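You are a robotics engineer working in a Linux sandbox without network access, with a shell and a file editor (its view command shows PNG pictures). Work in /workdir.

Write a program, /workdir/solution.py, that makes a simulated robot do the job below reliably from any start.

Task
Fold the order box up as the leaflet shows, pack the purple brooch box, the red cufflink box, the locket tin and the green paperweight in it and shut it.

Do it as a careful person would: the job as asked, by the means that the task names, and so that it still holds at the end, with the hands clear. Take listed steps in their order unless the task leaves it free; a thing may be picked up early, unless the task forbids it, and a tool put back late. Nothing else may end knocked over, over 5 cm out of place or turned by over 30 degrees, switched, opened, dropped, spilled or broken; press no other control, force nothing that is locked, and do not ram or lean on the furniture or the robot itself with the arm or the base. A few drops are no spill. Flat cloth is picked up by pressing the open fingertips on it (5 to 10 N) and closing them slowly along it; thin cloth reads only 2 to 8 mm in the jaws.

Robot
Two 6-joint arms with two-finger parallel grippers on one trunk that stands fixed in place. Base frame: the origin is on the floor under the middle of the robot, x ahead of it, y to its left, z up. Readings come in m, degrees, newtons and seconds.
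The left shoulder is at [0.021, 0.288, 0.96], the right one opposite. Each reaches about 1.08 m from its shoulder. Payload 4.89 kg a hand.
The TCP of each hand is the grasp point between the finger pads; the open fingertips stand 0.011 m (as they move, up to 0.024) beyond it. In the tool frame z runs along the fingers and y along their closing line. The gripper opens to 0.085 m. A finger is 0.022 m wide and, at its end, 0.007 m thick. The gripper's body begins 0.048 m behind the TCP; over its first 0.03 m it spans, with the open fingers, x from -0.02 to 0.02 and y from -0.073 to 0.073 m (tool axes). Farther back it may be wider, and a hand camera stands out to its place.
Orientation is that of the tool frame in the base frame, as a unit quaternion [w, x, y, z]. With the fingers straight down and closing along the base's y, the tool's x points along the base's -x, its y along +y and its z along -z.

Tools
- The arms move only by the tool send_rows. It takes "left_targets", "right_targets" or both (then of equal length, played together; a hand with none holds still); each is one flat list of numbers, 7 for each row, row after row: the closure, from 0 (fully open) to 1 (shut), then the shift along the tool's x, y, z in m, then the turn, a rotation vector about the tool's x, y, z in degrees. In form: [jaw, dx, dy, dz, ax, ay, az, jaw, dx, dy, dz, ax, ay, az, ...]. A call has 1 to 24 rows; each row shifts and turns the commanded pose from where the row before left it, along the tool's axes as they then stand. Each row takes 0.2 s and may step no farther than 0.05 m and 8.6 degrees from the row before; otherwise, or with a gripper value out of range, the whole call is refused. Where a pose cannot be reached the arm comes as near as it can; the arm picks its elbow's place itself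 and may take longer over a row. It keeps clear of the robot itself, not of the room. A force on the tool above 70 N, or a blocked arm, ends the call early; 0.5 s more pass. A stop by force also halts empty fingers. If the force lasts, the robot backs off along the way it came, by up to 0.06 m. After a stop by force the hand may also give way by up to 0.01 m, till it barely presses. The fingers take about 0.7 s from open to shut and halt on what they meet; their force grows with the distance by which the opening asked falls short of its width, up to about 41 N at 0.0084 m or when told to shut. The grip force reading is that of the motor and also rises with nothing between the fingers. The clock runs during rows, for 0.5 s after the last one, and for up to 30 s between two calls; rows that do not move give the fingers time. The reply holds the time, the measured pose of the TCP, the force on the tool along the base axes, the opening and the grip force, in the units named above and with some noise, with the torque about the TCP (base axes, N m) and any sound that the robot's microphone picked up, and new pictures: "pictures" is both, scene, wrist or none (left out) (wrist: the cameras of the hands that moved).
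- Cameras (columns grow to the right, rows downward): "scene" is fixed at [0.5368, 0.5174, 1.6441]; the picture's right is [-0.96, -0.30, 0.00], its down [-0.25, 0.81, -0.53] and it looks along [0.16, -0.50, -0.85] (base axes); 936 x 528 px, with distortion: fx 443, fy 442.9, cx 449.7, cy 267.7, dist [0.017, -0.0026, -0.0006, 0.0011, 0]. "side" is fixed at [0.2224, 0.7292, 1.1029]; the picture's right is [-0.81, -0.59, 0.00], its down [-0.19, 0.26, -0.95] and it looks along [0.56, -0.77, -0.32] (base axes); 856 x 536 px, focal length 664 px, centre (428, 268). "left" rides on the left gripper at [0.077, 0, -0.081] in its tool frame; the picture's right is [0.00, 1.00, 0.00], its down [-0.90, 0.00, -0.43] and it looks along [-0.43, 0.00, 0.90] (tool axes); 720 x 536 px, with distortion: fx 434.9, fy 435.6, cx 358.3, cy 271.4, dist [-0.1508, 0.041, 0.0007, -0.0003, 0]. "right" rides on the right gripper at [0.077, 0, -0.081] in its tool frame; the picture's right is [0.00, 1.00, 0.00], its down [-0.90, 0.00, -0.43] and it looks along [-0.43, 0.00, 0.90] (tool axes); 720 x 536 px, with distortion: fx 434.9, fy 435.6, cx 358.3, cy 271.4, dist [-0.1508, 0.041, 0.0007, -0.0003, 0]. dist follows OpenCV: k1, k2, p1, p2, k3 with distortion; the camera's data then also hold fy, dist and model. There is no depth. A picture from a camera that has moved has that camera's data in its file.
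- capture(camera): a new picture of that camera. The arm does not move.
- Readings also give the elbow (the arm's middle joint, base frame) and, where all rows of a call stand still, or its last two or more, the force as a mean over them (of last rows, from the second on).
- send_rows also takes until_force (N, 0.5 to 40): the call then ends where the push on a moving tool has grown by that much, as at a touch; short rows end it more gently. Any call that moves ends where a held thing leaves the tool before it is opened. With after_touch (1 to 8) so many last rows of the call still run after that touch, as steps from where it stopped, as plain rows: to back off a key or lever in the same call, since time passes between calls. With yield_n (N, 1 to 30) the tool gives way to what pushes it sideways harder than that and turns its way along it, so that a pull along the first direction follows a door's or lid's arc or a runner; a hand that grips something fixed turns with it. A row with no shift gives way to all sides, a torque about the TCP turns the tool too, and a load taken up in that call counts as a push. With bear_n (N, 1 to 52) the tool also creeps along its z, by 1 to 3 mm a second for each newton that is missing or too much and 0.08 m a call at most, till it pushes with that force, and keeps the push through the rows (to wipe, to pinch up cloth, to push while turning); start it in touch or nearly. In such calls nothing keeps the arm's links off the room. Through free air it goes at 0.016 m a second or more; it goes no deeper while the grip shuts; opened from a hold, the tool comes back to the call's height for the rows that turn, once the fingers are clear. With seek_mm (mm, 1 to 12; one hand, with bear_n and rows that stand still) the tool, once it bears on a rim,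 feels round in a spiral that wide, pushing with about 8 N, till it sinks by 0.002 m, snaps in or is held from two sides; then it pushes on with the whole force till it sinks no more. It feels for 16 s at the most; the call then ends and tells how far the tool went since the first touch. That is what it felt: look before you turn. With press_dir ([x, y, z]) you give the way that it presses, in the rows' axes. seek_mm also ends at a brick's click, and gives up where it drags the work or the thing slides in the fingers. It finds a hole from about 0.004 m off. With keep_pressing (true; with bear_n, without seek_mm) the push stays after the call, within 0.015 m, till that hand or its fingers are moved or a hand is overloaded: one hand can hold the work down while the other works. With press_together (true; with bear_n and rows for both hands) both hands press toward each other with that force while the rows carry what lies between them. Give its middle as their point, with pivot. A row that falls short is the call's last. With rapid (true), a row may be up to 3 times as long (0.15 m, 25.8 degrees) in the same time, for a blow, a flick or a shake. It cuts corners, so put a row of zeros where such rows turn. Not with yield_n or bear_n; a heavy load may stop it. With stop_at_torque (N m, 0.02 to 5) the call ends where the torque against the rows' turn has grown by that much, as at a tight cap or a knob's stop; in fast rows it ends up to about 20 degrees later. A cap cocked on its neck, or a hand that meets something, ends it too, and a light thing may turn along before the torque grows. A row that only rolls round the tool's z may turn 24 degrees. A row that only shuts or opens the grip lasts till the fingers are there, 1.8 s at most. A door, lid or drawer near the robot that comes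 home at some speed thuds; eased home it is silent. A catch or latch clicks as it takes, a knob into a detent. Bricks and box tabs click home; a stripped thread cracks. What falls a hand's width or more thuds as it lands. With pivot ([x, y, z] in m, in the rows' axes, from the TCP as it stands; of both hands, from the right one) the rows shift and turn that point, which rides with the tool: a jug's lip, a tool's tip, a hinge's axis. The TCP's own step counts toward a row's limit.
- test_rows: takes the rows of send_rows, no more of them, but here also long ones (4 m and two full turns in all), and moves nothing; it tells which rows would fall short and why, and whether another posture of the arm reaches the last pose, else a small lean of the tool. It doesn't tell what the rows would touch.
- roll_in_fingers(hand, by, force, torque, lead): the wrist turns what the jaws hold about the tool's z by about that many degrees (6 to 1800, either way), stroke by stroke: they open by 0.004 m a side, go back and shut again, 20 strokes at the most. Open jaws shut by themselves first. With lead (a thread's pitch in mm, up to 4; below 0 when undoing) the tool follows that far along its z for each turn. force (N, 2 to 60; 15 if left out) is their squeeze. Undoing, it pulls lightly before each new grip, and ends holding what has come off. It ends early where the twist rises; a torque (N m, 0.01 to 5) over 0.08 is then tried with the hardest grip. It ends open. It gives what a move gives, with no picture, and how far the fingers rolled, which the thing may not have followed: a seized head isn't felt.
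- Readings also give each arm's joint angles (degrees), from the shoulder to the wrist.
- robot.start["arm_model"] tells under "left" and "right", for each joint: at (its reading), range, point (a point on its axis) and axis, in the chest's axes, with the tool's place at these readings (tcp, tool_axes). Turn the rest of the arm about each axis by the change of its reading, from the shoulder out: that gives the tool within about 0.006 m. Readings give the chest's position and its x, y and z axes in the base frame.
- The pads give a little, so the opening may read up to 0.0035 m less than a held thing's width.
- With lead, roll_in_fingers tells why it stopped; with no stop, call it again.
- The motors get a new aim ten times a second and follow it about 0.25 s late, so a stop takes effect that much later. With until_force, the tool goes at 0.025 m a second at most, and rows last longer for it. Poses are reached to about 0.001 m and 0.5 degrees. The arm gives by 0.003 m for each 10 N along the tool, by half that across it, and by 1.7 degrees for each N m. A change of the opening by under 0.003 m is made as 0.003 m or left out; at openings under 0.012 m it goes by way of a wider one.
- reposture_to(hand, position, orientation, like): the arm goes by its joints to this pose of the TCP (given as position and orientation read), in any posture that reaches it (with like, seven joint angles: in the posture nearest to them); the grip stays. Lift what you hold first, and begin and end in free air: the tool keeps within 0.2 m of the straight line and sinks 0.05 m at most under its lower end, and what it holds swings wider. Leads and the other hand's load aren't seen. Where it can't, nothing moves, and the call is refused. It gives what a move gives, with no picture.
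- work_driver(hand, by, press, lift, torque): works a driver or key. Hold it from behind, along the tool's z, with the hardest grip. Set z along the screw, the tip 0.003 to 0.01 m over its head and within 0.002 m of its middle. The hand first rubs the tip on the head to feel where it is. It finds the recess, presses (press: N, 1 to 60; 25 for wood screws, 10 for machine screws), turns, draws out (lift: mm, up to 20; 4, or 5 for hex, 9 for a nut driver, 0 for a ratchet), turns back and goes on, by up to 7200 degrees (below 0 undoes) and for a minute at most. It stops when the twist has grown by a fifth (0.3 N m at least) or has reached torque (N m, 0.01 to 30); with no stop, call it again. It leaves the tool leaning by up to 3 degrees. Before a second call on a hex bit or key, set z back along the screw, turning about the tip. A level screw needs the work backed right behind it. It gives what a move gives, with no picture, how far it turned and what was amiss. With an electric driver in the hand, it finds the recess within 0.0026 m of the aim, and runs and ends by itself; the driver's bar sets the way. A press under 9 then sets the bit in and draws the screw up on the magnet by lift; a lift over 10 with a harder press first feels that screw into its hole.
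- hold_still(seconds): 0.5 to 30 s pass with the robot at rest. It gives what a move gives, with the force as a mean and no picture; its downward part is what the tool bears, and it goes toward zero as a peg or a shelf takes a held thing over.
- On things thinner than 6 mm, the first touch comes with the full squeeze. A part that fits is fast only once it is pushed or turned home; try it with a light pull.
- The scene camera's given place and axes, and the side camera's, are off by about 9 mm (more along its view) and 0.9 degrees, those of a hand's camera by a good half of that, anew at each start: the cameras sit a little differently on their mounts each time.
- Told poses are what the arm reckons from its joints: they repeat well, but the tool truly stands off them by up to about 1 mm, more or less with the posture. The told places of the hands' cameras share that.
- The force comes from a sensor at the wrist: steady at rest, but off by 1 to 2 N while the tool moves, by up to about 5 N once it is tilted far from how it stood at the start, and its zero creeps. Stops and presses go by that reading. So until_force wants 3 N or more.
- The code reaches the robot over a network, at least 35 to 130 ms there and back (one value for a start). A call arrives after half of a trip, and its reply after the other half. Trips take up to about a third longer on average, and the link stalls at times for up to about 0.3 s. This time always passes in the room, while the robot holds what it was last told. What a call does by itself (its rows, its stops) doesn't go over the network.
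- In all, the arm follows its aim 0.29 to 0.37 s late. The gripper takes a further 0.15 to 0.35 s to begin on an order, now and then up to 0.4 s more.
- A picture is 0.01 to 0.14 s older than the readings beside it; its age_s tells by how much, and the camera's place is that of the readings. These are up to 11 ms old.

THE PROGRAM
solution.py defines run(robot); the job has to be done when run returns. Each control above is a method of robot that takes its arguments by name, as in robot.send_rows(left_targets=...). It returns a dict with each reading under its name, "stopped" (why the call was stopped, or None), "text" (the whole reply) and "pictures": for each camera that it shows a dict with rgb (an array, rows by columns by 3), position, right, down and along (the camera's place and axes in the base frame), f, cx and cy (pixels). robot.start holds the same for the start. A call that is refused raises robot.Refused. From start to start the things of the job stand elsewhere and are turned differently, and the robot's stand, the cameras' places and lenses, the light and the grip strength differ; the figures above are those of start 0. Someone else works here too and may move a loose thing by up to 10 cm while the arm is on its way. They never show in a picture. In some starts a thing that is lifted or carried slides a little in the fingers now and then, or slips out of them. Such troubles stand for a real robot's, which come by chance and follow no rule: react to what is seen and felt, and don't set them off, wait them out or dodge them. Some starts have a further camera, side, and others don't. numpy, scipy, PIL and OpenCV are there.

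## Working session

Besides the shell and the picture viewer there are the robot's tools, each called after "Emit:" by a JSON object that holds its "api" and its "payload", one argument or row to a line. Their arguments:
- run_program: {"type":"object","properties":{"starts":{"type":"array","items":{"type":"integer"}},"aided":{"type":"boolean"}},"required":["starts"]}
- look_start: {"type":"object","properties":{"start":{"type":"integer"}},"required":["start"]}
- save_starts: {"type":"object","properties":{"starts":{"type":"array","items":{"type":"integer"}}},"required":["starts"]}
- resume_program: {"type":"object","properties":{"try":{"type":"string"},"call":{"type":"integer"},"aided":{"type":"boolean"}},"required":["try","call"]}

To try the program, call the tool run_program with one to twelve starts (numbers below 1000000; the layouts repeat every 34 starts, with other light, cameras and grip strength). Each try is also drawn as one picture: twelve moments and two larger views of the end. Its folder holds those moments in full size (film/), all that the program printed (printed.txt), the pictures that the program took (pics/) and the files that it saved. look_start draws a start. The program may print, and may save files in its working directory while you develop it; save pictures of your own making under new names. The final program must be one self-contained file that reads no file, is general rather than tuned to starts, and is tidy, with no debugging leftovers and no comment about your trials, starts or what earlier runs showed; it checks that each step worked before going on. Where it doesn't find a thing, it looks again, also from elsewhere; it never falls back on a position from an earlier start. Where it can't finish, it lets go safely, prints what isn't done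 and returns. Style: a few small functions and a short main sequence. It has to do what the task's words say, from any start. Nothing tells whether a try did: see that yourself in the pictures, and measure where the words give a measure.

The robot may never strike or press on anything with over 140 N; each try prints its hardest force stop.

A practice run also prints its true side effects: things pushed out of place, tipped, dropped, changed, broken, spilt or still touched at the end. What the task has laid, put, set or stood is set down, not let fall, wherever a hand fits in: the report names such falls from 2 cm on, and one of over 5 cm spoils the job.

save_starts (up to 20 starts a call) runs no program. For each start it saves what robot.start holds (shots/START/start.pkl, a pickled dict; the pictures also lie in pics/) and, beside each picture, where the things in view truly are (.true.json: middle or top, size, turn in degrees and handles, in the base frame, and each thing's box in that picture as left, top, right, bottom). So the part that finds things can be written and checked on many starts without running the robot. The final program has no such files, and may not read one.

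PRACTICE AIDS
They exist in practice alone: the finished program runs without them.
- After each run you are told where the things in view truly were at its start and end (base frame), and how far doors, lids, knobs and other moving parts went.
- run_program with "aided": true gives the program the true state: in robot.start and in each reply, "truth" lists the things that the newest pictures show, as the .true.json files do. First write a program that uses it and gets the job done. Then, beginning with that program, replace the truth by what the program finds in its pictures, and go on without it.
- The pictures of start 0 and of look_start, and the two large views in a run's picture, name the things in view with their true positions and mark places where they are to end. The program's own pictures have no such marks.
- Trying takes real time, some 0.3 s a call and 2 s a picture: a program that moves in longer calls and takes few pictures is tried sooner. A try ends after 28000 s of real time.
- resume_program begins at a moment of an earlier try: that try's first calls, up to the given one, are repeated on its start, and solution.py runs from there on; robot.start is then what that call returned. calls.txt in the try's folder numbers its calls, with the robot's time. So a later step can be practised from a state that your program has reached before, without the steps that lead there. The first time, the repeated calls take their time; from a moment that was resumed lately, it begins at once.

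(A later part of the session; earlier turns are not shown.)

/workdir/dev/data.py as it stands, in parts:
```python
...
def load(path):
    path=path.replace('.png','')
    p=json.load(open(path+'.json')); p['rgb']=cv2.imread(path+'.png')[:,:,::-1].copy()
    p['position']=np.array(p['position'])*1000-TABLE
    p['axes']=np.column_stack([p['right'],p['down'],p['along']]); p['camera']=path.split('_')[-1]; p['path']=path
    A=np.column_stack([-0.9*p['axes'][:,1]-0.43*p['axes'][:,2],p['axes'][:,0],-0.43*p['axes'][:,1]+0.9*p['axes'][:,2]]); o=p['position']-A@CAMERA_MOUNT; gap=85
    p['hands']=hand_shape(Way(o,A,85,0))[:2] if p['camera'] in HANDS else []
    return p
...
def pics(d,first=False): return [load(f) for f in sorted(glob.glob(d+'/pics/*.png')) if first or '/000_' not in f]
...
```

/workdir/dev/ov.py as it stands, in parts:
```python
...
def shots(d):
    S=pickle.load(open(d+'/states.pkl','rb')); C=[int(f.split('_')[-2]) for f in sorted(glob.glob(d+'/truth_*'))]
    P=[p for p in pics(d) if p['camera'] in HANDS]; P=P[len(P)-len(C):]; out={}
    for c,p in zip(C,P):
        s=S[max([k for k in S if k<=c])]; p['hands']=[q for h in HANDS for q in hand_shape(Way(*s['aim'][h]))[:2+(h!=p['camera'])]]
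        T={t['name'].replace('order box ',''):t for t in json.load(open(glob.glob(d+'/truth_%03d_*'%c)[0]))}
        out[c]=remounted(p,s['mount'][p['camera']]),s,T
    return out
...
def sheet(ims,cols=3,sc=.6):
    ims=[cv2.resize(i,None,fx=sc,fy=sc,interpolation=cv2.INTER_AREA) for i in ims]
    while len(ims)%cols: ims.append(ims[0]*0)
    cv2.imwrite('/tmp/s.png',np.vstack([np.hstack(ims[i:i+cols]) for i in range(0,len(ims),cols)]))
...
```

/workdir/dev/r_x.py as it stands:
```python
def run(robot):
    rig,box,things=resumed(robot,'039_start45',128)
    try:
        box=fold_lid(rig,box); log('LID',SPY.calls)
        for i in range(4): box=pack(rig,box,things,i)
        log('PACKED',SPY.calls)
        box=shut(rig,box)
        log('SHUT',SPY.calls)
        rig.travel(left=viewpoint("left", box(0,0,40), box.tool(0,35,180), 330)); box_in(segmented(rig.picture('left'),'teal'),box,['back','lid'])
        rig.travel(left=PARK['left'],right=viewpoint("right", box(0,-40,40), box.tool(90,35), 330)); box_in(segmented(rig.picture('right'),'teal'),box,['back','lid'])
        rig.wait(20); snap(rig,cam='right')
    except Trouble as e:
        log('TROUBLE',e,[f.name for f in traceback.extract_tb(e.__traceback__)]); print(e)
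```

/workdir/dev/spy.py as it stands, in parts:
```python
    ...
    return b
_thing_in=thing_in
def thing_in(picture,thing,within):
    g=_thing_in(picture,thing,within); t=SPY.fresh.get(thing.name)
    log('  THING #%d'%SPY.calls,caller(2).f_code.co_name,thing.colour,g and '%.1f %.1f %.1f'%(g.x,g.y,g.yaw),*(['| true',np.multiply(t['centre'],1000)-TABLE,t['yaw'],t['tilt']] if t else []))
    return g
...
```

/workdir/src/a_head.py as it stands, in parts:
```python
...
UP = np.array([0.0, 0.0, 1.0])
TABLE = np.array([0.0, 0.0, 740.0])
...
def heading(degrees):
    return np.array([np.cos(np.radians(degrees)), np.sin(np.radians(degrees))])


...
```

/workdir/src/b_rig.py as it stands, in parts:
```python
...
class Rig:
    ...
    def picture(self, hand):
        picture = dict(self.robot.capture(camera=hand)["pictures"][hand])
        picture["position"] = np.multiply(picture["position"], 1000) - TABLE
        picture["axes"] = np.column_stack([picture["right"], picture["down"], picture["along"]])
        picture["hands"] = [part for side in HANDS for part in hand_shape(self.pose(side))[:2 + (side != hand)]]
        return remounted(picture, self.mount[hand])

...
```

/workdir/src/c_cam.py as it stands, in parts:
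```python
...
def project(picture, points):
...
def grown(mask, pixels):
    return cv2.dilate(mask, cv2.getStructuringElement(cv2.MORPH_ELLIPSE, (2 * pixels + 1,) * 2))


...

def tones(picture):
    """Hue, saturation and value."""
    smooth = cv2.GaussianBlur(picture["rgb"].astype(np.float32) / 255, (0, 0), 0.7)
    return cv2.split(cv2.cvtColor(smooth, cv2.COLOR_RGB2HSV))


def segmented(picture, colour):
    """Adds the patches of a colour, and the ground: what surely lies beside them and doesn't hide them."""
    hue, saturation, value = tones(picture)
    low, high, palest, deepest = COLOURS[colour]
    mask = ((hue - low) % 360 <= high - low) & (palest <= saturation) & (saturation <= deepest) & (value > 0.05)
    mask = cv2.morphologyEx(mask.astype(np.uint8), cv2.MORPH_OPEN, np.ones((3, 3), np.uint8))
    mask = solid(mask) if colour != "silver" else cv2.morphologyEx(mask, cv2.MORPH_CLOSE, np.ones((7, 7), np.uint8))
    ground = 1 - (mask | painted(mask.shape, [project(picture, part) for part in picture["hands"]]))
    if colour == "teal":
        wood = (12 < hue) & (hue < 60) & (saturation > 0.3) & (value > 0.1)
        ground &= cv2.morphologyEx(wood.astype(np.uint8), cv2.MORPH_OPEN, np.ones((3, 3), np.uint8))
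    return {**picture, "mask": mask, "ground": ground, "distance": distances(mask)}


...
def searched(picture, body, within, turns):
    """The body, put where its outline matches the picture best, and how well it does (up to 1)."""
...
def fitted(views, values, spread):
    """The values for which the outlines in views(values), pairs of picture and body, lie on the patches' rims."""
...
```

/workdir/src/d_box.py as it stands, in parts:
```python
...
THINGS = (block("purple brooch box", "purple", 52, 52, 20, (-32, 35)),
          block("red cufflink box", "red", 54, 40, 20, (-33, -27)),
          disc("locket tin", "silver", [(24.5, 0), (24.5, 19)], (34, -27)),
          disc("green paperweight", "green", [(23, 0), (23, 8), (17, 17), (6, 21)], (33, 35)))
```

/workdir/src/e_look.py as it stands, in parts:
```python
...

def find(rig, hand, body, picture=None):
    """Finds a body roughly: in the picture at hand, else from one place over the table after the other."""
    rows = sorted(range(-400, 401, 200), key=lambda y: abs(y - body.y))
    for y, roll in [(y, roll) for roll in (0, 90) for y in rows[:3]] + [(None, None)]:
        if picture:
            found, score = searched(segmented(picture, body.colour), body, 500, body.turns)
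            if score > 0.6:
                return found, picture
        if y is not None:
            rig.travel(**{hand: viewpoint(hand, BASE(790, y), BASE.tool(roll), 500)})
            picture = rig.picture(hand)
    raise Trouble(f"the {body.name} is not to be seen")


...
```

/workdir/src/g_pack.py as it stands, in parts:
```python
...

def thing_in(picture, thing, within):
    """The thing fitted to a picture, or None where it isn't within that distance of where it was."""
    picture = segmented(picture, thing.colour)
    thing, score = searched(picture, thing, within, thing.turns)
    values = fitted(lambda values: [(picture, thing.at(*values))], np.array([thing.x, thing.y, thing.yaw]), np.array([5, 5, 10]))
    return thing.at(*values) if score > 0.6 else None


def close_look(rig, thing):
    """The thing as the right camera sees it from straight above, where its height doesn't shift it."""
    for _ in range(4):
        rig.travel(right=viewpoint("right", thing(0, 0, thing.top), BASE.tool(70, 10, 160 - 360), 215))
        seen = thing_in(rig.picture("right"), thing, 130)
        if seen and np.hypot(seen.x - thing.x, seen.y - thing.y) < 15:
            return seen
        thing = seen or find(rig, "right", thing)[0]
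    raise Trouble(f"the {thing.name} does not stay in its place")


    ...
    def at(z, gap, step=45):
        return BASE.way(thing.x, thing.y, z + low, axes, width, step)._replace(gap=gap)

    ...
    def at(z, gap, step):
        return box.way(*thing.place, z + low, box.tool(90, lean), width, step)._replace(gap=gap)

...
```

View /tmp/s.png

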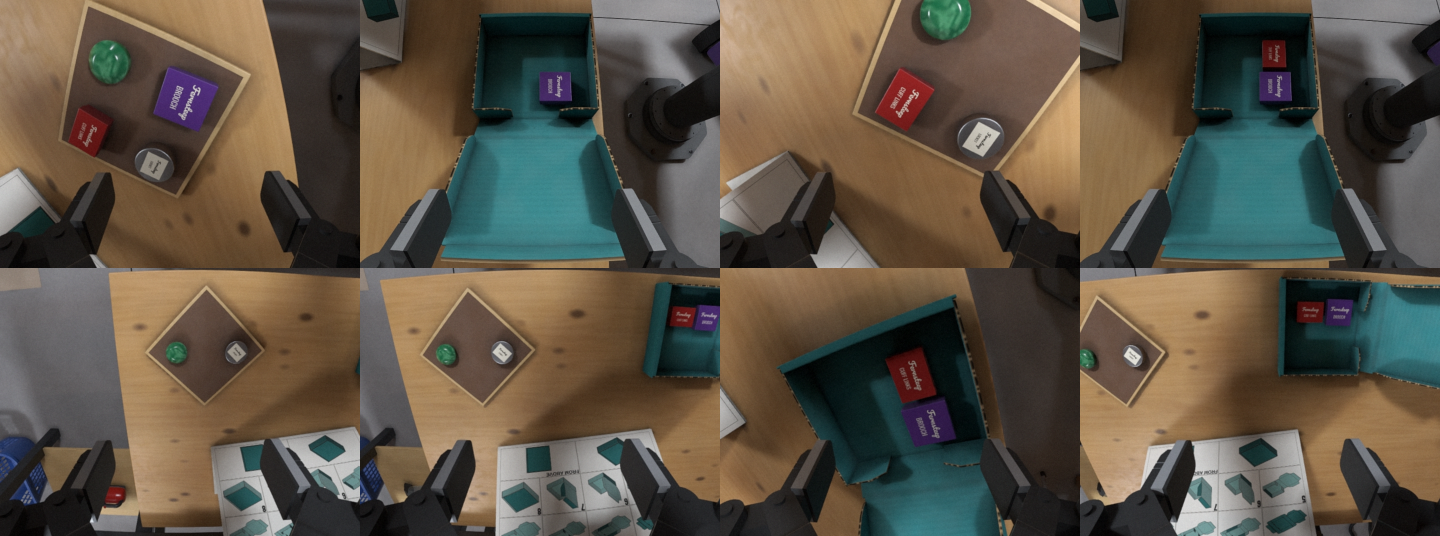

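```bash
cd /workdir; python3 - <<'E'
import re
s=open('src/e_look.py').read()
s=s.replace('''def find(rig, hand, body, picture=None):''','''def spotted(picture, body, within):
    """The body where the picture shows it, or None. Its outline depends on its place, so it is sought twice."""
    body, _ = searched(picture, body, within, body.turns)
    body, score = searched(picture, body, 32, body.turns)
    return body if score > 0.65 else None


def find(rig, hand, body, picture=None):''')
s=s.replace('''        if picture:
            found, score = searched(segmented(picture, body.colour), body, 500, body.turns)
            if score > 0.6:
                return found, picture
''','''        found = picture and spotted(segmented(picture, body.colour), body, 500)
        if found:
            return found, picture
''')
open('src/e_look.py','w').write(s)
s=open('src/g_pack.py').read()
s=s.replace('''    thing, score = searched(picture, thing, within, thing.turns)
    values = fitted(lambda values: [(picture, thing.at(*values))], np.array([thing.x, thing.y, thing.yaw]), np.array([5, 5, 10]))
    return thing.at(*values) if score > 0.6 else None
''','''    thing = spotted(picture, thing, within)
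    return thing and thing.at(*fitted(lambda values: [(picture, thing.at(*values))], np.array([thing.x, thing.y, thing.yaw]), np.array([5, 5, 10])))
''')
open('src/g_pack.py','w').write(s)
E
cat > /tmp/t2.py <<'E'
import sys; sys.path.insert(0,'/workdir/dev')
from ov import *
import collections
def two(q,th,w):
    f,_=searched(q,th,w,th.turns); return searched(q,f,32,th.turns)
Z=shots('/workdir/runs/041_start45')
for c in (181,192,194,205,209,211,213,215):
    p,s,T=Z[c]
    row=[]
    for th in THINGS:
        q=segmented(p,th.colour); 
        t=T.get(th.name)
        f,sc=two(q,th,500)
        e=np.hypot(*(np.multiply(t['centre'],1000)[:2]-(f.x,f.y))) if t else -1
        row.append('%s %.2f e%.0f'%(th.colour,sc,e))
    print(c,p['camera'],row)
good=collections.defaultdict(list); bad=[]; low=[]
for d in sorted(glob.glob('/workdir/runs/03[23]_*'))+['/workdir/runs/039_start56','/workdir/runs/039_start36']:
    L=pickle.load(open('/workdir/dev/layouts.pkl','rb'))[int(d.split('start')[1])%34]['T']
    for p in [p for p in pics(d) if p['camera']=='right'][-3:]:
        for th in THINGS:
            t=np.multiply(L[th.name]['centre'],1000)-TABLE; q=segmented(p,th.colour); f,sc=two(q,th,500); px=project(p,t)
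            vis=30<px[0]<690 and 30<px[1]<300
            if np.hypot(f.x-t[0],f.y-t[1])<18:
                if vis: good[th.colour].append(sc)
                if vis and sc<.7: low.append((round(sc,2),th.colour,p['path'][14:]))
            else: bad.append((round(sc,2),th.colour,p['path'][14:],vis))
for k,v in good.items(): print(k,len(v),np.percentile(v,[0,10,50]).round(2))
print(sorted(bad)[::-1][:8],[b for b in bad if b[3]]); print(low)
E
time python3 /tmp/t2.py
```

```text
181 right ['purple 0.96 e2', 'red 0.85 e0', 'silver 0.78 e1', 'green 0.91 e1']
192 left ['purple 0.78 e1', 'red 0.14 e630', 'silver 0.39 e430', 'green 0.22 e735']
194 right ['purple 0.28 e393', 'red 0.92 e3', 'silver 0.80 e1', 'green 0.67 e3']
205 left ['purple 0.82 e1', 'red 0.82 e1', 'silver 0.39 e430', 'green 0.21 e735']
209 right ['purple 0.25 e804', 'red 0.58 e884', 'silver 0.89 e3', 'green 0.90 e2']
211 right ['purple 0.70 e9', 'red 0.85 e5', 'silver 0.94 e3', 'green 0.89 e4']
213 right ['purple 0.82 e4', 'red 0.84 e4', 'silver 0.52 e416', 'green 0.23 e562']
215 right ['purple 0.88 e3', 'red 0.91 e1', 'silver 0.82 e7', 'green 0.66 e9']
red 22 [0.56 0.78 0.89]
silver 19 [0.52 0.64 0.81]
green 24 [0.52 0.57 0.81]
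purple 18 [0.5  0.52 0.83]
[(0.56, 'silver', '033_start86/pics/022_right', np.True_), (0.56, 'silver', '032_start51/pics/004_right', np.False_), (0.55, 'silver', '039_start36/pics/053_right', np.False_), (0.54, 'silver', '033_start86/pics/023_right', np.True_), (0.53, 'silver', '033_start65/pics/019_right', np.False_), (0.46, 'silver', '039_start56/pics/017_right', np.False_), (0.44, 'silver', '039_start56/pics/019_right', np.False_), (0.44, 'silver', '033_start65/pics/017_right', np.False_)] [(0.56, 'silver', '033_start86/pics/022_right', np.True_), (0.54, 'silver', '033_start86/pics/023_right', np.True_)]
[(0.68, 'green', '032_start35/pics/028_right'), (0.58, 'purple', '032_start35/pics/030_right'), (0.68, 'green', '032_start35/pics/030_right'), (0.58, 'red', '032_start41/pics/033_right'), (0.64, 'silver', '032_start41/pics/033_right'), (0.57, 'green', '032_start43/pics/028_right'), (0.5, 'purple', '032_start43/pics/031_right'), (0.52, 'green', '032_start43/pics/031_right'), (0.55, 'purple', '032_start45/pics/031_right'), (0.69, 'green', '032_start45/pics/031_right'), (0.58, 'green', '032_start47/pics/028_right'), (0.52, 'purple', '032_start47/pics/030_right'), (0.6, 'green', '032_start47/pics/030_right'), (0.52, 'silver', '032_start49/pics/028_right'), (0.59, 'green', '032_start49/pics/028_right'), (0.51, 'purple', '032_start49/pics/030_right'), (0.54, 'green', '032_start49/pics/030_right'), (0.66, 'silver', '032_start62/pics/028_right'), (0.56, 'red', '032_start62/pics/033_right'), (0.68, 'silver', '032_start62/pics/033_right'), (0.63, 'silver', '033_start86/pics/025_right')]
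real	0m42.546s
user	0m39.629s
sys	0m2.998s
```

```bash
cd /workdir; cat > /tmp/t3.py <<'E'
import sys; sys.path.insert(0,'/workdir/dev')
from ov import *
ims=[]
for f in ['032_start43/pics/031_right','032_start49/pics/028_right','033_start86/pics/022_right','032_start41/pics/033_right','032_start47/pics/030_right','033_start86/pics/025_right']:
    p=load('/workdir/runs/'+f); im=(255*(p['rgb']/255.)**.7).astype(np.uint8)
    for th in THINGS:
        q=segmented(p,th.colour); cv2.drawContours(im,cv2.findContours(q['mask'],cv2.RETR_LIST,cv2.CHAIN_APPROX_NONE)[0],-1,{'red':(255,255,0),'purple':(255,0,255),'green':(255,255,255),'silver':(0,0,255)}[th.colour],1)
    ims.append(im[:,:,::-1])
sheet(ims,3,.7)
E
python3 /tmp/t3.py; dev/mk r_x.py
```

```text
(no output)
```

View /tmp/s.png

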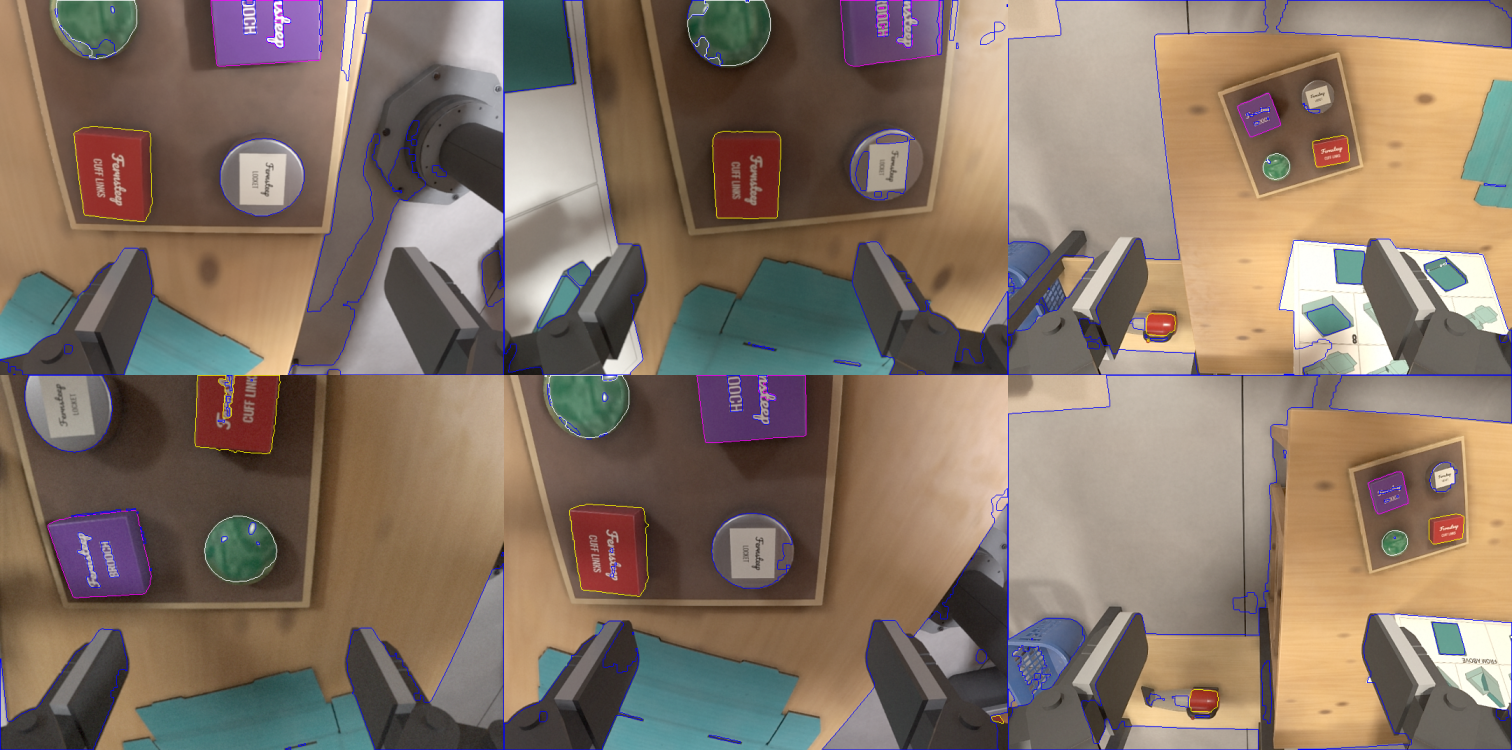

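```bash
cd /workdir; cat > /tmp/t4.py <<'E'
import sys; sys.path.insert(0,'/workdir/dev')
from ov import *
LL=pickle.load(open('/workdir/dev/layouts.pkl','rb'))
rows=[];crops=[]
def med(p,pts):
    px=project(p,pts).round().astype(int); ok=(px[:,0]>=0)&(px[:,0]<720)&(px[:,1]>=0)&(px[:,1]<536)
    return np.median(p['rgb'][px[ok,1],px[ok,0]],0)
def hs(c):
    h,s,v=cv2.cvtColor(np.float32([[c]])/255,cv2.COLOR_RGB2HSV)[0,0]; return '%3d %.2f %.2f'%(h,s,v)
for d in sorted(glob.glob('/workdir/runs/03[239]_*'))+['/workdir/shots/%d'%i for i in range(34)]:
    n=int(re.findall(r'\d+',d)[-1]); L=LL[n%34]['T']; t=np.multiply(L['locket tin']['centre'],1000)-TABLE; t[2]=31
    P=[p for p in pics(d,'shots' in d) if p['camera']=='right']
    P=[p for p in P if 40<project(p,t)[0]<680 and 40<project(p,t)[1]<300][:1]
    for p in P:
        ang=np.arange(0,360,6); C=np.column_stack([*heading(ang),0*ang])
        ring=med(p,t+20.5*C); lab=med(p,np.vstack([t+r*C for r in (4,7,10)])); tray=med(p,t+36*C-UP*25)
        print(n,'ring',hs(ring),'| label',hs(lab),'| tray',hs(tray),'| ring/lab',hs(np.minimum(ring/lab*200,255)),'| tray/lab',hs(tray/lab*200))
        u,v=project(p,t).astype(int); r=int(50*435/np.linalg.norm(p['position']-t)); im=cv2.copyMakeBorder(p['rgb'],200,200,200,200,0)
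        crops.append(cv2.resize(im[v+200-r:v+200+r,u+200-r:u+200+r],(150,150))[:,:,::-1])
sheet(crops,9,1)
E
python3 /tmp/t4.py
```

```text
35 ring  14 0.14 0.30 | label  32 0.15 0.66 | tray  19 0.43 0.24 | ring/lab 279 0.05 0.36 | tray/lab  16 0.32 0.29
41 ring  19 0.05 0.34 | label  40 0.12 0.68 | tray  21 0.37 0.26 | ring/lab 235 0.08 0.42 | tray/lab  15 0.28 0.30
43 ring  15 0.21 0.29 | label  29 0.22 0.61 | tray  18 0.49 0.22 | ring/lab 288 0.06 0.38 | tray/lab  16 0.35 0.28
45 ring   8 0.10 0.27 | label  36 0.11 0.63 | tray  19 0.33 0.25 | ring/lab 287 0.06 0.34 | tray/lab  14 0.24 0.31
47 ring   8 0.19 0.22 | label  27 0.18 0.49 | tray  17 0.47 0.18 | ring/lab 317 0.08 0.35 | tray/lab  15 0.35 0.28
49 ring  19 0.22 0.26 | label  35 0.23 0.55 | tray  21 0.48 0.21 | ring/lab 296 0.07 0.37 | tray/lab  15 0.32 0.30
62 ring 259 0.01 0.43 | label  38 0.10 0.68 | tray  16 0.32 0.31 | ring/lab 224 0.11 0.55 | tray/lab  10 0.24 0.36
46 ring  10 0.19 0.35 | label  24 0.24 0.64 | tray  21 0.47 0.27 | ring/lab 254 0.07 0.45 | tray/lab  22 0.31 0.33
65 ring  23 0.17 0.35 | label  33 0.20 0.65 | tray  21 0.46 0.23 | ring/lab 250 0.06 0.45 | tray/lab  18 0.32 0.28
86 ring  23 0.34 0.35 | label  35 0.31 0.74 | tray  23 0.52 0.28 | ring/lab 331 0.09 0.37 | tray/lab  17 0.31 0.30
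34 ring  29 0.13 0.30 | label  38 0.11 0.57 | tray  23 0.34 0.21 | ring/lab 357 0.03 0.41 | tray/lab  19 0.26 0.28
45 ring 330 0.01 0.38 | label  53 0.05 0.79 | tray  22 0.32 0.30 | ring/lab 246 0.05 0.40 | tray/lab  18 0.28 0.30
56 ring  22 0.10 0.31 | label  64 0.07 0.87 | tray  23 0.32 0.34 | ring/lab 335 0.07 0.28 | tray/lab  17 0.27 0.31
1 ring  19 0.16 0.33 | label  34 0.22 0.56 | tray  21 0.50 0.22 | ring/lab 250 0.09 0.51 | tray/lab  18 0.35 0.31
9 ring  23 0.31 0.33 | label  32 0.28 0.67 | tray  21 0.51 0.23 | ring/lab 332 0.07 0.39 | tray/lab  18 0.32 0.27
15 ring  37 0.05 0.30 | label  52 0.10 0.62 | tray  25 0.38 0.23 | ring/lab 246 0.06 0.40 | tray/lab  19 0.31 0.29
20 ring  28 0.19 0.28 | label  35 0.19 0.57 | tray  21 0.47 0.22 | ring/lab 300 0.02 0.39 | tray/lab  18 0.35 0.30
27 ring   4 0.08 0.33 | label  38 0.10 0.70 | tray  19 0.39 0.23 | ring/lab 279 0.06 0.38 | tray/lab  15 0.33 0.26
29 ring  19 0.18 0.34 | label  29 0.17 0.71 | tray  18 0.42 0.27 | ring/lab 321 0.04 0.38 | tray/lab  15 0.30 0.30
```

View /tmp/s.png

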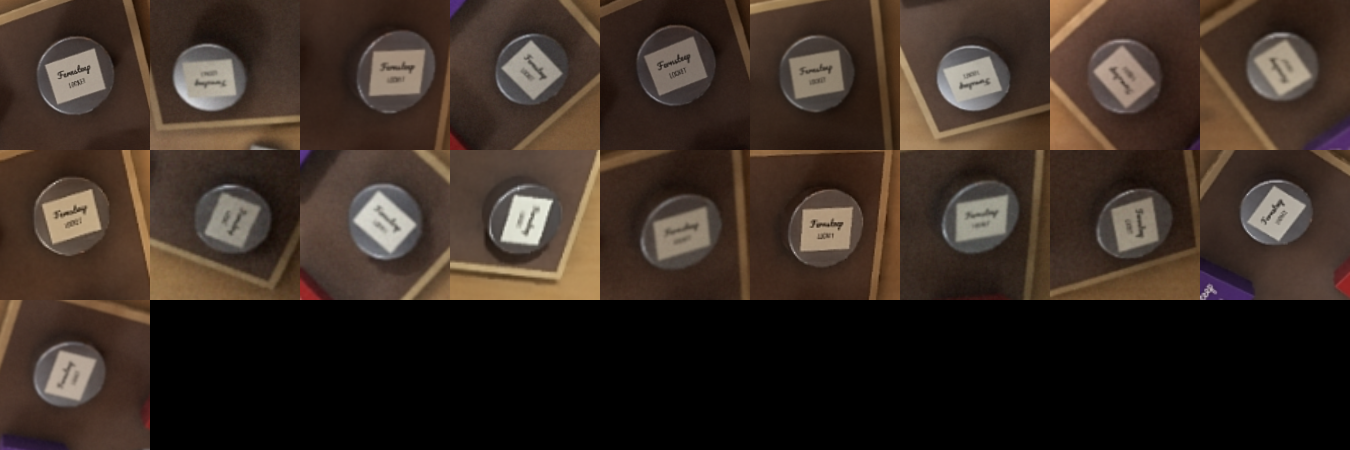

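```bash
cd /workdir; cat > /tmp/t5.py <<'E'
import sys; sys.path.insert(0,'/workdir/dev')
from ov import *
LL=pickle.load(open('/workdir/dev/layouts.pkl','rb'))
def med(p,pts):
    px=project(p,pts).round().astype(int); ok=(px[:,0]>=0)&(px[:,0]<720)&(px[:,1]>=0)&(px[:,1]<536)
    return np.median(p['rgb'][px[ok,1],px[ok,0]],0)
def hs(c):
    h,s,v=cv2.cvtColor(np.float32([[c]])/255,cv2.COLOR_RGB2HSV)[0,0]; return '%3d %.2f'%(h,s)
def ref(p):
    q=segmented(p,'teal'); b=(grown(q['mask'],20)&q['ground'])>0
    w=np.median(p['rgb'][b],0); t=np.median(p['rgb'][q['mask']>0],0); return w/w[1],t/t[1]
for d in sorted(glob.glob('/workdir/runs/03[239]_*')):
    n=int(re.findall(r'\d+',d)[-1]); L=LL[n%34]['T']; t=np.multiply(L['locket tin']['centre'],1000)-TABLE; t[2]=31
    R=[p for p in pics(d) if p['camera']=='right']
    P=[p for p in R if 40<project(p,t)[0]<680 and 40<project(p,t)[1]<300][:1]
    for p in P:
        ang=np.arange(0,360,6); C=np.column_stack([*heading(ang),0*ang])
        ring=med(p,t+20.5*C); lab=med(p,np.vstack([t+r*C for r in (4,7,10)])); tray=med(p,t+36*C-UP*25)
        w,tl=ref(R[0]); w2,_=ref(R[1]); g=np.array([1.28,1,.66])/w
        print(n,'wood',w.round(2),w2.round(2),'teal',tl.round(2),'w/lab',(w/lab*lab[1]).round(2),'ring',hs(ring*g),'| label',hs(lab*g),'| tray',hs(tray*g))
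E
python3 /tmp/t5.py
```

```text
35 wood [1.35 1.   0.65] [1.35 1.   0.66] teal [0.53 1.   1.01] w/lab [1.26 1.   0.71] ring  15 0.07 | label  47 0.09 | tray  20 0.38
41 wood [1.29 1.   0.63] [1.35 1.   0.62] teal [0.49 1.   1.02] w/lab [1.24 1.   0.69] ring 284 0.03 | label  33 0.07 | tray  17 0.33
43 wood [1.41 1.   0.64] [1.3  1.   0.66] teal [0.51 1.   1.03] w/lab [1.25 1.   0.73] ring  20 0.11 | label  49 0.12 | tray  21 0.42
45 wood [1.36 1.   0.65] [1.3  1.   0.68] teal [0.49 1.   1.03] w/lab [1.3 1.  0.7] ring   3 0.03 | label  77 0.06 | tray  23 0.28
47 wood [1.37 1.   0.67] [1.36 1.   0.66] teal [0.52 1.   1.05] w/lab [1.24 1.   0.73] ring  15 0.15 | label  44 0.13 | tray  20 0.44
49 wood [1.43 1.   0.61] [1.36 1.   0.64] teal [0.5  1.   0.99] w/lab [1.3  1.   0.71] ring   8 0.06 | label  71 0.07 | tray  22 0.36
62 wood [1.4  1.   0.63] [1.28 1.   0.66] teal [0.52 1.   1.01] w/lab [1.36 1.   0.68] ring 205 0.14 | label 155 0.06 | tray  17 0.22
46 wood [1.4  1.   0.65] [1.39 1.   0.66] teal [0.53 1.   1.01] w/lab [1.2  1.   0.73] ring  13 0.11 | label  35 0.16 | tray  25 0.42
65 wood [1.35 1.   0.61] [1.35 1.   0.61] teal [0.51 1.   0.97] w/lab [1.22 1.   0.7 ] ring 353 0.05 | label  31 0.09 | tray  19 0.39
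86 wood [1.39 1.   0.58] [1.38 1.   0.57] teal [0.55 1.   0.91] w/lab [1.21 1.   0.73] ring  14 0.18 | label  37 0.14 | tray  21 0.40
34 wood [1.29 1.   0.69] [1.29 1.   0.68] teal [0.51 1.   1.03] w/lab [1.24 1.   0.74] ring  38 0.16 | label  47 0.14 | tray  26 0.36
45 wood [1.28 1.   0.68] [1.29 1.   0.68] teal [0.5  1.   1.04] w/lab [1.27 1.   0.71] ring  42 0.03 | label  56 0.08 | tray  24 0.34
56 wood [1.27 1.   0.64] [1.25 1.   0.65] teal [0.49 1.   1.03] w/lab [1.27 1.   0.69] ring   9 0.09 | label  51 0.05 | tray  21 0.31
```

```bash
cd /workdir; python3 - <<'E'
s=open('src/c_cam.py').read()
s=s.replace('''def tones(picture):
    """Hue, saturation and value."""
    smooth = cv2.GaussianBlur(picture["rgb"].astype(np.float32) / 255, (0, 0), 0.7)
''','''def tones(picture, warmth=1):
    """Hue, saturation and value, with that much warmth of the light taken out."""
    smooth = cv2.GaussianBlur(picture["rgb"] * np.float32([1 / warmth, 1, warmth]) / 255, (0, 0), 0.7)
''')
s=s.replace('''def segmented(picture, colour):''','''def segmented(picture, colour, warmth=1):''').replace('''value = tones(picture)
    low''','''value = tones(picture, warmth)
    low''')
open('src/c_cam.py','w').write(s)
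s=open('src/e_look.py').read()
a=s.index('def spotted'); b=s.index('def find')
s=s[:a]+'''def spotted(picture, body, within):
    """The body fitted to a picture, or None where it isn't within that distance of where it was."""
    def sought(warmth):
        view = segmented(picture, body.colour, warmth)
        roughly, _ = searched(view, body, within, body.turns)  # the outline depends on the place
        return view, *searched(view, roughly, 32, body.turns)

    view, seen, score = max(map(sought, (0.96, 1.03, 1.1)), key=lambda result: result[-1])
    if score < 0.65:
        return None
    return seen.at(*fitted(lambda values: [(view, seen.at(*values))], np.array([seen.x, seen.y, seen.yaw]), np.array([5, 5, 10])))


'''+s[b:]
s=s.replace("spotted(segmented(picture, body.colour), body, 500)","spotted(picture, body, 500)")
open('src/e_look.py','w').write(s)
s=open('src/g_pack.py').read()
a=s.index('def thing_in'); b=s.index('def close_look')
s=s[:a]+s[b:]
s=s.replace('thing_in(','spotted(')
open('src/g_pack.py','w').write(s)
s=open('dev/spy.py').read()
s=s.replace('''_thing_in=thing_in
def thing_in(picture,thing,within):
    g=_thing_in(picture,thing,within); t=SPY.fresh.get(thing.name)''','''_spotted=spotted
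def spotted(picture,thing,within):
    g=_spotted(picture,thing,within); t=SPY.fresh.get(thing.name)''').replace("t['yaw'],t['tilt']]","t.get('yaw'),t.get('tilt')]")
open('dev/spy.py','w').write(s)
E
grep -n "thing_in" dev/*.py src/*.py
cat > /tmp/t2.py <<'E'
import sys; sys.path.insert(0,'/workdir/dev')
from ov import *
import collections,time
good=collections.defaultdict(list); bad=[]; low=[]
LL=pickle.load(open('/workdir/dev/layouts.pkl','rb')); t0=time.process_time(); n=0
for d in sorted(glob.glob('/workdir/runs/03[23]_*'))+['/workdir/runs/039_start56','/workdir/runs/039_start36']:
    L=LL[int(d.split('start')[1])%34]['T']
    for p in [p for p in pics(d) if p['camera']=='right'][-3:]:
        for th in THINGS:
            t=np.multiply(L[th.name]['centre'],1000)-TABLE; f=spotted(p,th,500); px=project(p,t); r=36*435/np.linalg.norm(p['position']-t); n+=1
            vis=r<px[0]<720-r and r<px[1]<310
            if f and np.hypot(f.x-t[0],f.y-t[1])<18: good[th.colour].append(np.hypot(f.x-t[0],f.y-t[1]))
            elif f or vis: bad.append((bool(f),th.colour,p['path'][14:],vis))
for k,v in good.items(): print(k,len(v),np.percentile(v,[0,50,100]).round(2))
print(bad,(time.process_time()-t0)/n)
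E
time python3 /tmp/t2.py
```

```text
dev/mock.py:60:      searched=lambda p,b,*a:(true if isinstance(b,Box) else real[b.name],1),thing_in=lambda p,t,w:t)
red 30 [ 1.13  4.37 12.17]
silver 24 [ 1.9   4.8  17.31]
green 24 [1.63 4.94 9.42]
purple 20 [ 2.17  5.33 11.65]
[] 0.6297329824207317
real	1m41.957s
user	1m37.443s
sys	0m6.913s
```

```bash
cd /workdir; sed -i 's/thing_in=lambda p,t,w:t)/spotted=lambda p,b,w:true if isinstance(b,Box) else b if w<200 else real[b.name])/' dev/mock.py; cat dev/mock.py; python3 dev/mock.py 0 11 | cut -c1-200; dev/mk r_x.py
```

```text
"""kinematic dry run of the plan on all layouts: reach, joint range, hand-hand and hand-leaflet clearance"""
import sys; sys.path.insert(0,'/workdir/dev')
import kin, data, pickle, collections
from data import *
L=pickle.load(open('/workdir/dev/layouts.pkl','rb'))
EDGE={2:625,4:575,9:575,11:575,26:575,28:575,29:575}
def joints(hand,p,R):
    f=R[:,2]; w=p-242*f-SHOULDER[hand]; sg=np.sign(SHOULDER[hand][1])
    sw=np.arctan2(w[1],w[0])+np.arcsin(134/np.hypot(*w[:2]))*sg
    o=np.array([np.cos(sw),np.sin(sw),0]); side=np.cross(UP,o); a,b=o@f,f[2]
    n=(-b*o+a*UP)/np.hypot(a,b); c=w-100*n; d=np.hypot(c@o,c[2])
    q6=np.degrees(np.arctan2(R[:,1]@n,-R[:,0]@n))
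    W=w+SHOULDER[hand]
    return d,q6,[W-100*n,W-100*n+sg*127*side,W-100*n+sg*127*side-120*c/np.linalg.norm(c)]
def spheres(hand,p,R,g):
    S=[(0,s*(g/2+3),12,10) for s in(-1,1)]+[(0,s*(g/2+12),-25,17) for s in(-1,1)]+[(0,0,-80,42),(0,0,-125,40),(0,0,-175,42),(0,0,-242,62),(77,0,-88,27)]
    S=np.array(S,float); P=S[:,:3]@R.T+p
    return np.vstack([P,joints(hand,p,R)[2]]),np.r_[S[:,3],60,60,50]
class Mock:
    def __init__(s,i):
        st=pickle.load(open(f'/workdir/shots/{i}/start.pkl','rb')); s.p={h:np.array(st[h+'_position'])*1000-TABLE for h in HANDS}
        s.R={h:np.diag([-1.,1,-1]) for h in HANDS}; s.g={h:85. for h in HANDS}; s.t=0; s.notes={}; s.held=0; s.calls=0
    def tag(s):
        f=sys._getframe(2); names=[]
        while f: names.append(f.f_code.co_name); last=f; f=f.f_back
        return [n for n in names if n not in('go','move','travel','send_rows','reply','wait','tag')][0]
    def note(s,k,v,worst=min): s.notes[k]=worst(s.notes.get(k,v),v)
    def reply(s):
        r={'stopped':None,'text':'','clock':s.t}; tag=s.tag()
        for h in HANDS:
            r[h+'_position']=(s.p[h]+TABLE)/1000; r[h+'_orientation']=np.roll(Rotation.from_matrix(s.R[h]).as_quat(),1)
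            g=s.g[h]
            if g==0 and tag in('slide','roll_front'): g=9 if h=='right' else 3
            if tag in('pick','put','look') and g<50 and h=='right': g+=9
            r[h+'_finger_gap']=g/1000; r[h+'_force']=[0,0,40]
            if tag=='seat_front': r[h+'_position']=r[h+'_position']+(0,0,0.009)
        return r
    def hold_still(s,seconds): s.t+=seconds; s.calls+=1; return s.reply()
    def send_rows(s,pictures,until_force=None,**rows):
        rows={k[:-8]:np.reshape(v,(-1,7)) for k,v in rows.items()}; tag=s.tag(); s.t+=0.6; s.calls+=1
        for k in range(len(next(iter(rows.values())))):
            s.t+=0.2
            for h,r in rows.items():
                r=r[k]; assert 0<=r[0]<=1 and np.linalg.norm(r[1:4])<=0.05 and np.linalg.norm(r[4:])<=8.6,(tag,r)
                s.p[h]=s.p[h]+s.R[h]@r[1:4]*1000; s.R[h]=s.R[h]@turn(r[4:],1); s.g[h]=85*(1-r[0])
                d,q6,_=joints(h,s.p[h],s.R[h])
                if d>812: s.note(('reach',h,tag),round(d),max)
                if abs(q6)>165: s.note(('q6',h,tag),round(abs(q6)),max)
                P,r=spheres(h,s.p[h],s.R[h],s.g[h]); m=(P[:,0]+r-(s.edge+365+0.35*np.maximum(P[:,2],0)))[P[:,2]-r<275]
                if len(m) and m.max()>-5: s.note(('leaflet',h,tag),round(m.max()),max)
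            (A,a),(B,b)=(spheres(h,s.p[h],s.R[h],s.g[h]) for h in HANDS)
            D=np.linalg.norm(A[:,None]-B,axis=2)-a[:,None]-b
            if D.min()<15: s.note(('hands',tag),(round(D.min()),*map(int,np.unravel_index(D.argmin(),D.shape))))
        return s.reply()
def one(i):
    l=L[i]; T=l['T']; m=Mock(i); m.edge=EDGE.get(i,575 if l['edge']<600 else 625); rig=Rig(m); true=Box(*l['pose'])
    real={th.name:th.at(*np.multiply(T[th.name]['centre'][:2],1000),T[th.name]['yaw']) for th in THINGS}
    D=data.__dict__; rig.picture=lambda h:{'x':1}
    D.update(segmented=lambda p,c:p,box_in=lambda p,b,d:b,misfit=lambda p,b:0.01*(b.folds.get('front',1)==0),remounted=lambda p,e:p,table_edge=lambda *a:m.edge+7,fitted=lambda v,x,s:x,
      searched=lambda p,b,*a:(true if isinstance(b,Box) else real[b.name],1),spotted=lambda p,b,w:true if isinstance(b,Box) else b if w<200 else real[b.name])
    places=[]; slide0=D.setdefault('slide0',D['between'])
    def slide(box,goal):
        c=np.mean([(t.x,t.y) for t in real.values()],0); tray=Frame(*c,real['locket tin'].yaw); worst=99
        for pl in np.linspace((box.x,box.y,box.yaw),(goal.x,goal.y,goal.yaw),20):
            P=np.vstack(box.at(*pl).parts(np.array([0,0,1e4]))); P=P[P[:,2]<14]
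            worst=min(worst,(abs(tray.local(P)[:,:2]).max(1)-95).min())
        places.append((round(goal.x-m.edge),round(goal.y),'t%d'%worst,round(D['slack'](goal)))); return slide0(box,goal)
    D['between']=slide; grips=[]; grip0=D.setdefault('grip0',D['grip_on'])
    def grip(t,b,o): g=grip0(t,b,o); grips.append((round(g[0]),g[1],round(t.width(g[0]+90)))); return g
    D['grip_on']=grip
    try:
        box,things=survey(rig); box=fold_body(rig,box); box=fold_lid(rig,box)
        for k in range(4): box=pack(rig,box,things,k)
        shut(rig,box)
    except Trouble as e: print('  TROUBLE',e)
    print(i,'t%d'%m.t,m.calls,places,grips,{' '.join(k):v for k,v in m.notes.items() if k[0]!='hands' or 'v' in sys.argv or k[1] not in('tuck_flap','shut')})
for i in [int(a) for a in sys.argv[1:] if a.isdigit()] or range(34): one(i)
0 t603 210 [(117, 220, 't21', 9), (117, 30, 't54', 24)] [(71, 0, 52), (-29, 0, 40), (67, 0, 49), (67, 0, 46)] {'hands bend_in': (8, 8, 4)}
11 t589 204 [(117, 110, 't46', 9)] [(50, 0, 52), (40, 0, 40), (76, 0, 49), (76, 0, 46)] {'hands bend_in': (8, 8, 4)}
```

Emit:
{"api": "resume_program", "payload": {
  "try": "039_start45",
  "call": 128,
  "aided": true
}}

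```text
start 45: the program ran to its end; ended at 685 s after 130 calls; force stops 0; side effects: none; picture: runs/042_start45/film.png
truly, at the start (base frame, m): order box middle [0.754, 0.038, 0.741], turned -7.0 degrees; purple brooch box middle [0.681, -0.35, 0.762], turned 50.0 degrees; order box inside top [0.754, 0.04, 0.743], turned -7.0 degrees; red cufflink box middle [0.808, -0.348, 0.762], turned 40.0 degrees; locket tin middle [0.743, -0.285, 0.761], turned 46.0 degrees; green paperweight middle [0.745, -0.412, 0.762], turned 46.0 degrees; order box left side middle [0.635, 0.052, 0.741], turned to 0.0 degrees (shut 90.0, open 0.0); order box left back ear middle [0.649, 0.162, 0.741], turned to 0.0 degrees (shut 90.0, open 0.0); order box left front ear middle [0.622, -0.059, 0.741], turned to -0.0 degrees (shut 90.0, open 0.0); brown project board middle [0.744, -0.349, 0.746], turned 46.0 degrees; order box left lid wing middle [0.672, 0.27, 0.741], turned to 0.0 degrees (shut 90.0, open 0.0); order box back wall middle [0.767, 0.149, 0.741], turned to -0.0 degrees (shut 90.0, open 0.0); order box front wall middle [0.741, -0.072, 0.741], turned to -0.0 degrees (shut 90.0, open 0.0); order box lid middle [0.779, 0.254, 0.741], turned to 0.0 degrees (shut 90.0, open 0.0); order box wall top middle [0.737, -0.1, 0.741], turned to -0.0 degrees (shut 90.0, open 0.0); order box inner wall middle [0.734, -0.127, 0.741], turned to -0.0 degrees (shut 90.0, open 0.0)
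truly, at the end (base frame, m): order box middle [0.695, 0.124, 0.741], turned 0.0 degrees; purple brooch box middle [0.66, 0.16, 0.753], turned 90.0 degrees; red cufflink box middle [0.664, 0.099, 0.753], turned 89.0 degrees; locket tin middle [0.729, 0.096, 0.752], turned 62.0 degrees; green paperweight middle [0.727, 0.158, 0.753], turned 62.0 degrees; order box wall top middle [0.695, 0.04, 0.791], turned to 84.5 degrees (shut 90.0, open 0.0); order box front wall middle [0.695, 0.037, 0.766], turned to 89.4 degrees (shut 90.0, open 0.0); order box inner wall middle [0.695, 0.044, 0.767], turned to 94.6 degrees (shut 90.0, open 0.0); order box lid flap middle [0.695, 0.048, 0.768], turned to 86.5 degrees (shut 90.0, open 0.0); order box lid middle [0.695, 0.131, 0.789], turned to 93.2 degrees (shut 90.0, open 0.0); order box left lid wing middle [0.608, 0.128, 0.771], turned to 97.6 degrees (shut 90.0, open 0.0); order box right lid wing middle [0.782, 0.127, 0.771], turned to 97.6 degrees (shut 90.0, open 0.0); order box left side middle [0.601, 0.124, 0.766], turned to 91.4 degrees (shut 90.0, open 0.0); order box right side middle [0.789, 0.123, 0.766], turned to 91.4 degrees (shut 90.0, open 0.0); order box back wall middle [0.695, 0.211, 0.766], turned to 87.5 degrees (shut 90.0, open 0.0); order box left back ear middle [0.629, 0.207, 0.765], turned to 89.8 degrees (shut 90.0, open 0.0)
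truly, parts that move: order box left side turns from 90 (shut) to 0 (open) degrees: 0 at the start, 0 to 91.5 on the way, 91.4 at the end; order box left back ear turns from 90 (shut) to 0 (open) degrees: 0 at the start, 0 to 91.4 on the way, 89.8 at the end; order box left front ear turns from 90 (shut) to 0 (open) degrees: -0 at the start, -0 to 89.6 on the way, 89.6 at the end; order box left lid wing turns from 90 (shut) to 0 (open) degrees: 0 at the start, -0.3 to 164 on the way, 97.6 at the end; order box back wall turns from 90 (shut) to 0 (open) degrees: -0 at the start, -0.2 to 90.6 on the way, 87.5 at the end; order box front wall turns from 90 (shut) to 0 (open) degrees: -0 at the start, -0 to 90.4 on the way, 89.4 at the end; order box lid turns from 90 (shut) to 0 (open) degrees: 0 at the start, -0.2 to 93.2 on the way, 93.2 at the end; order box wall top turns from 90 (shut) to 0 (open) degrees: -0 at the start, -0 to 85.6 on the way, 84.5 at the end
```

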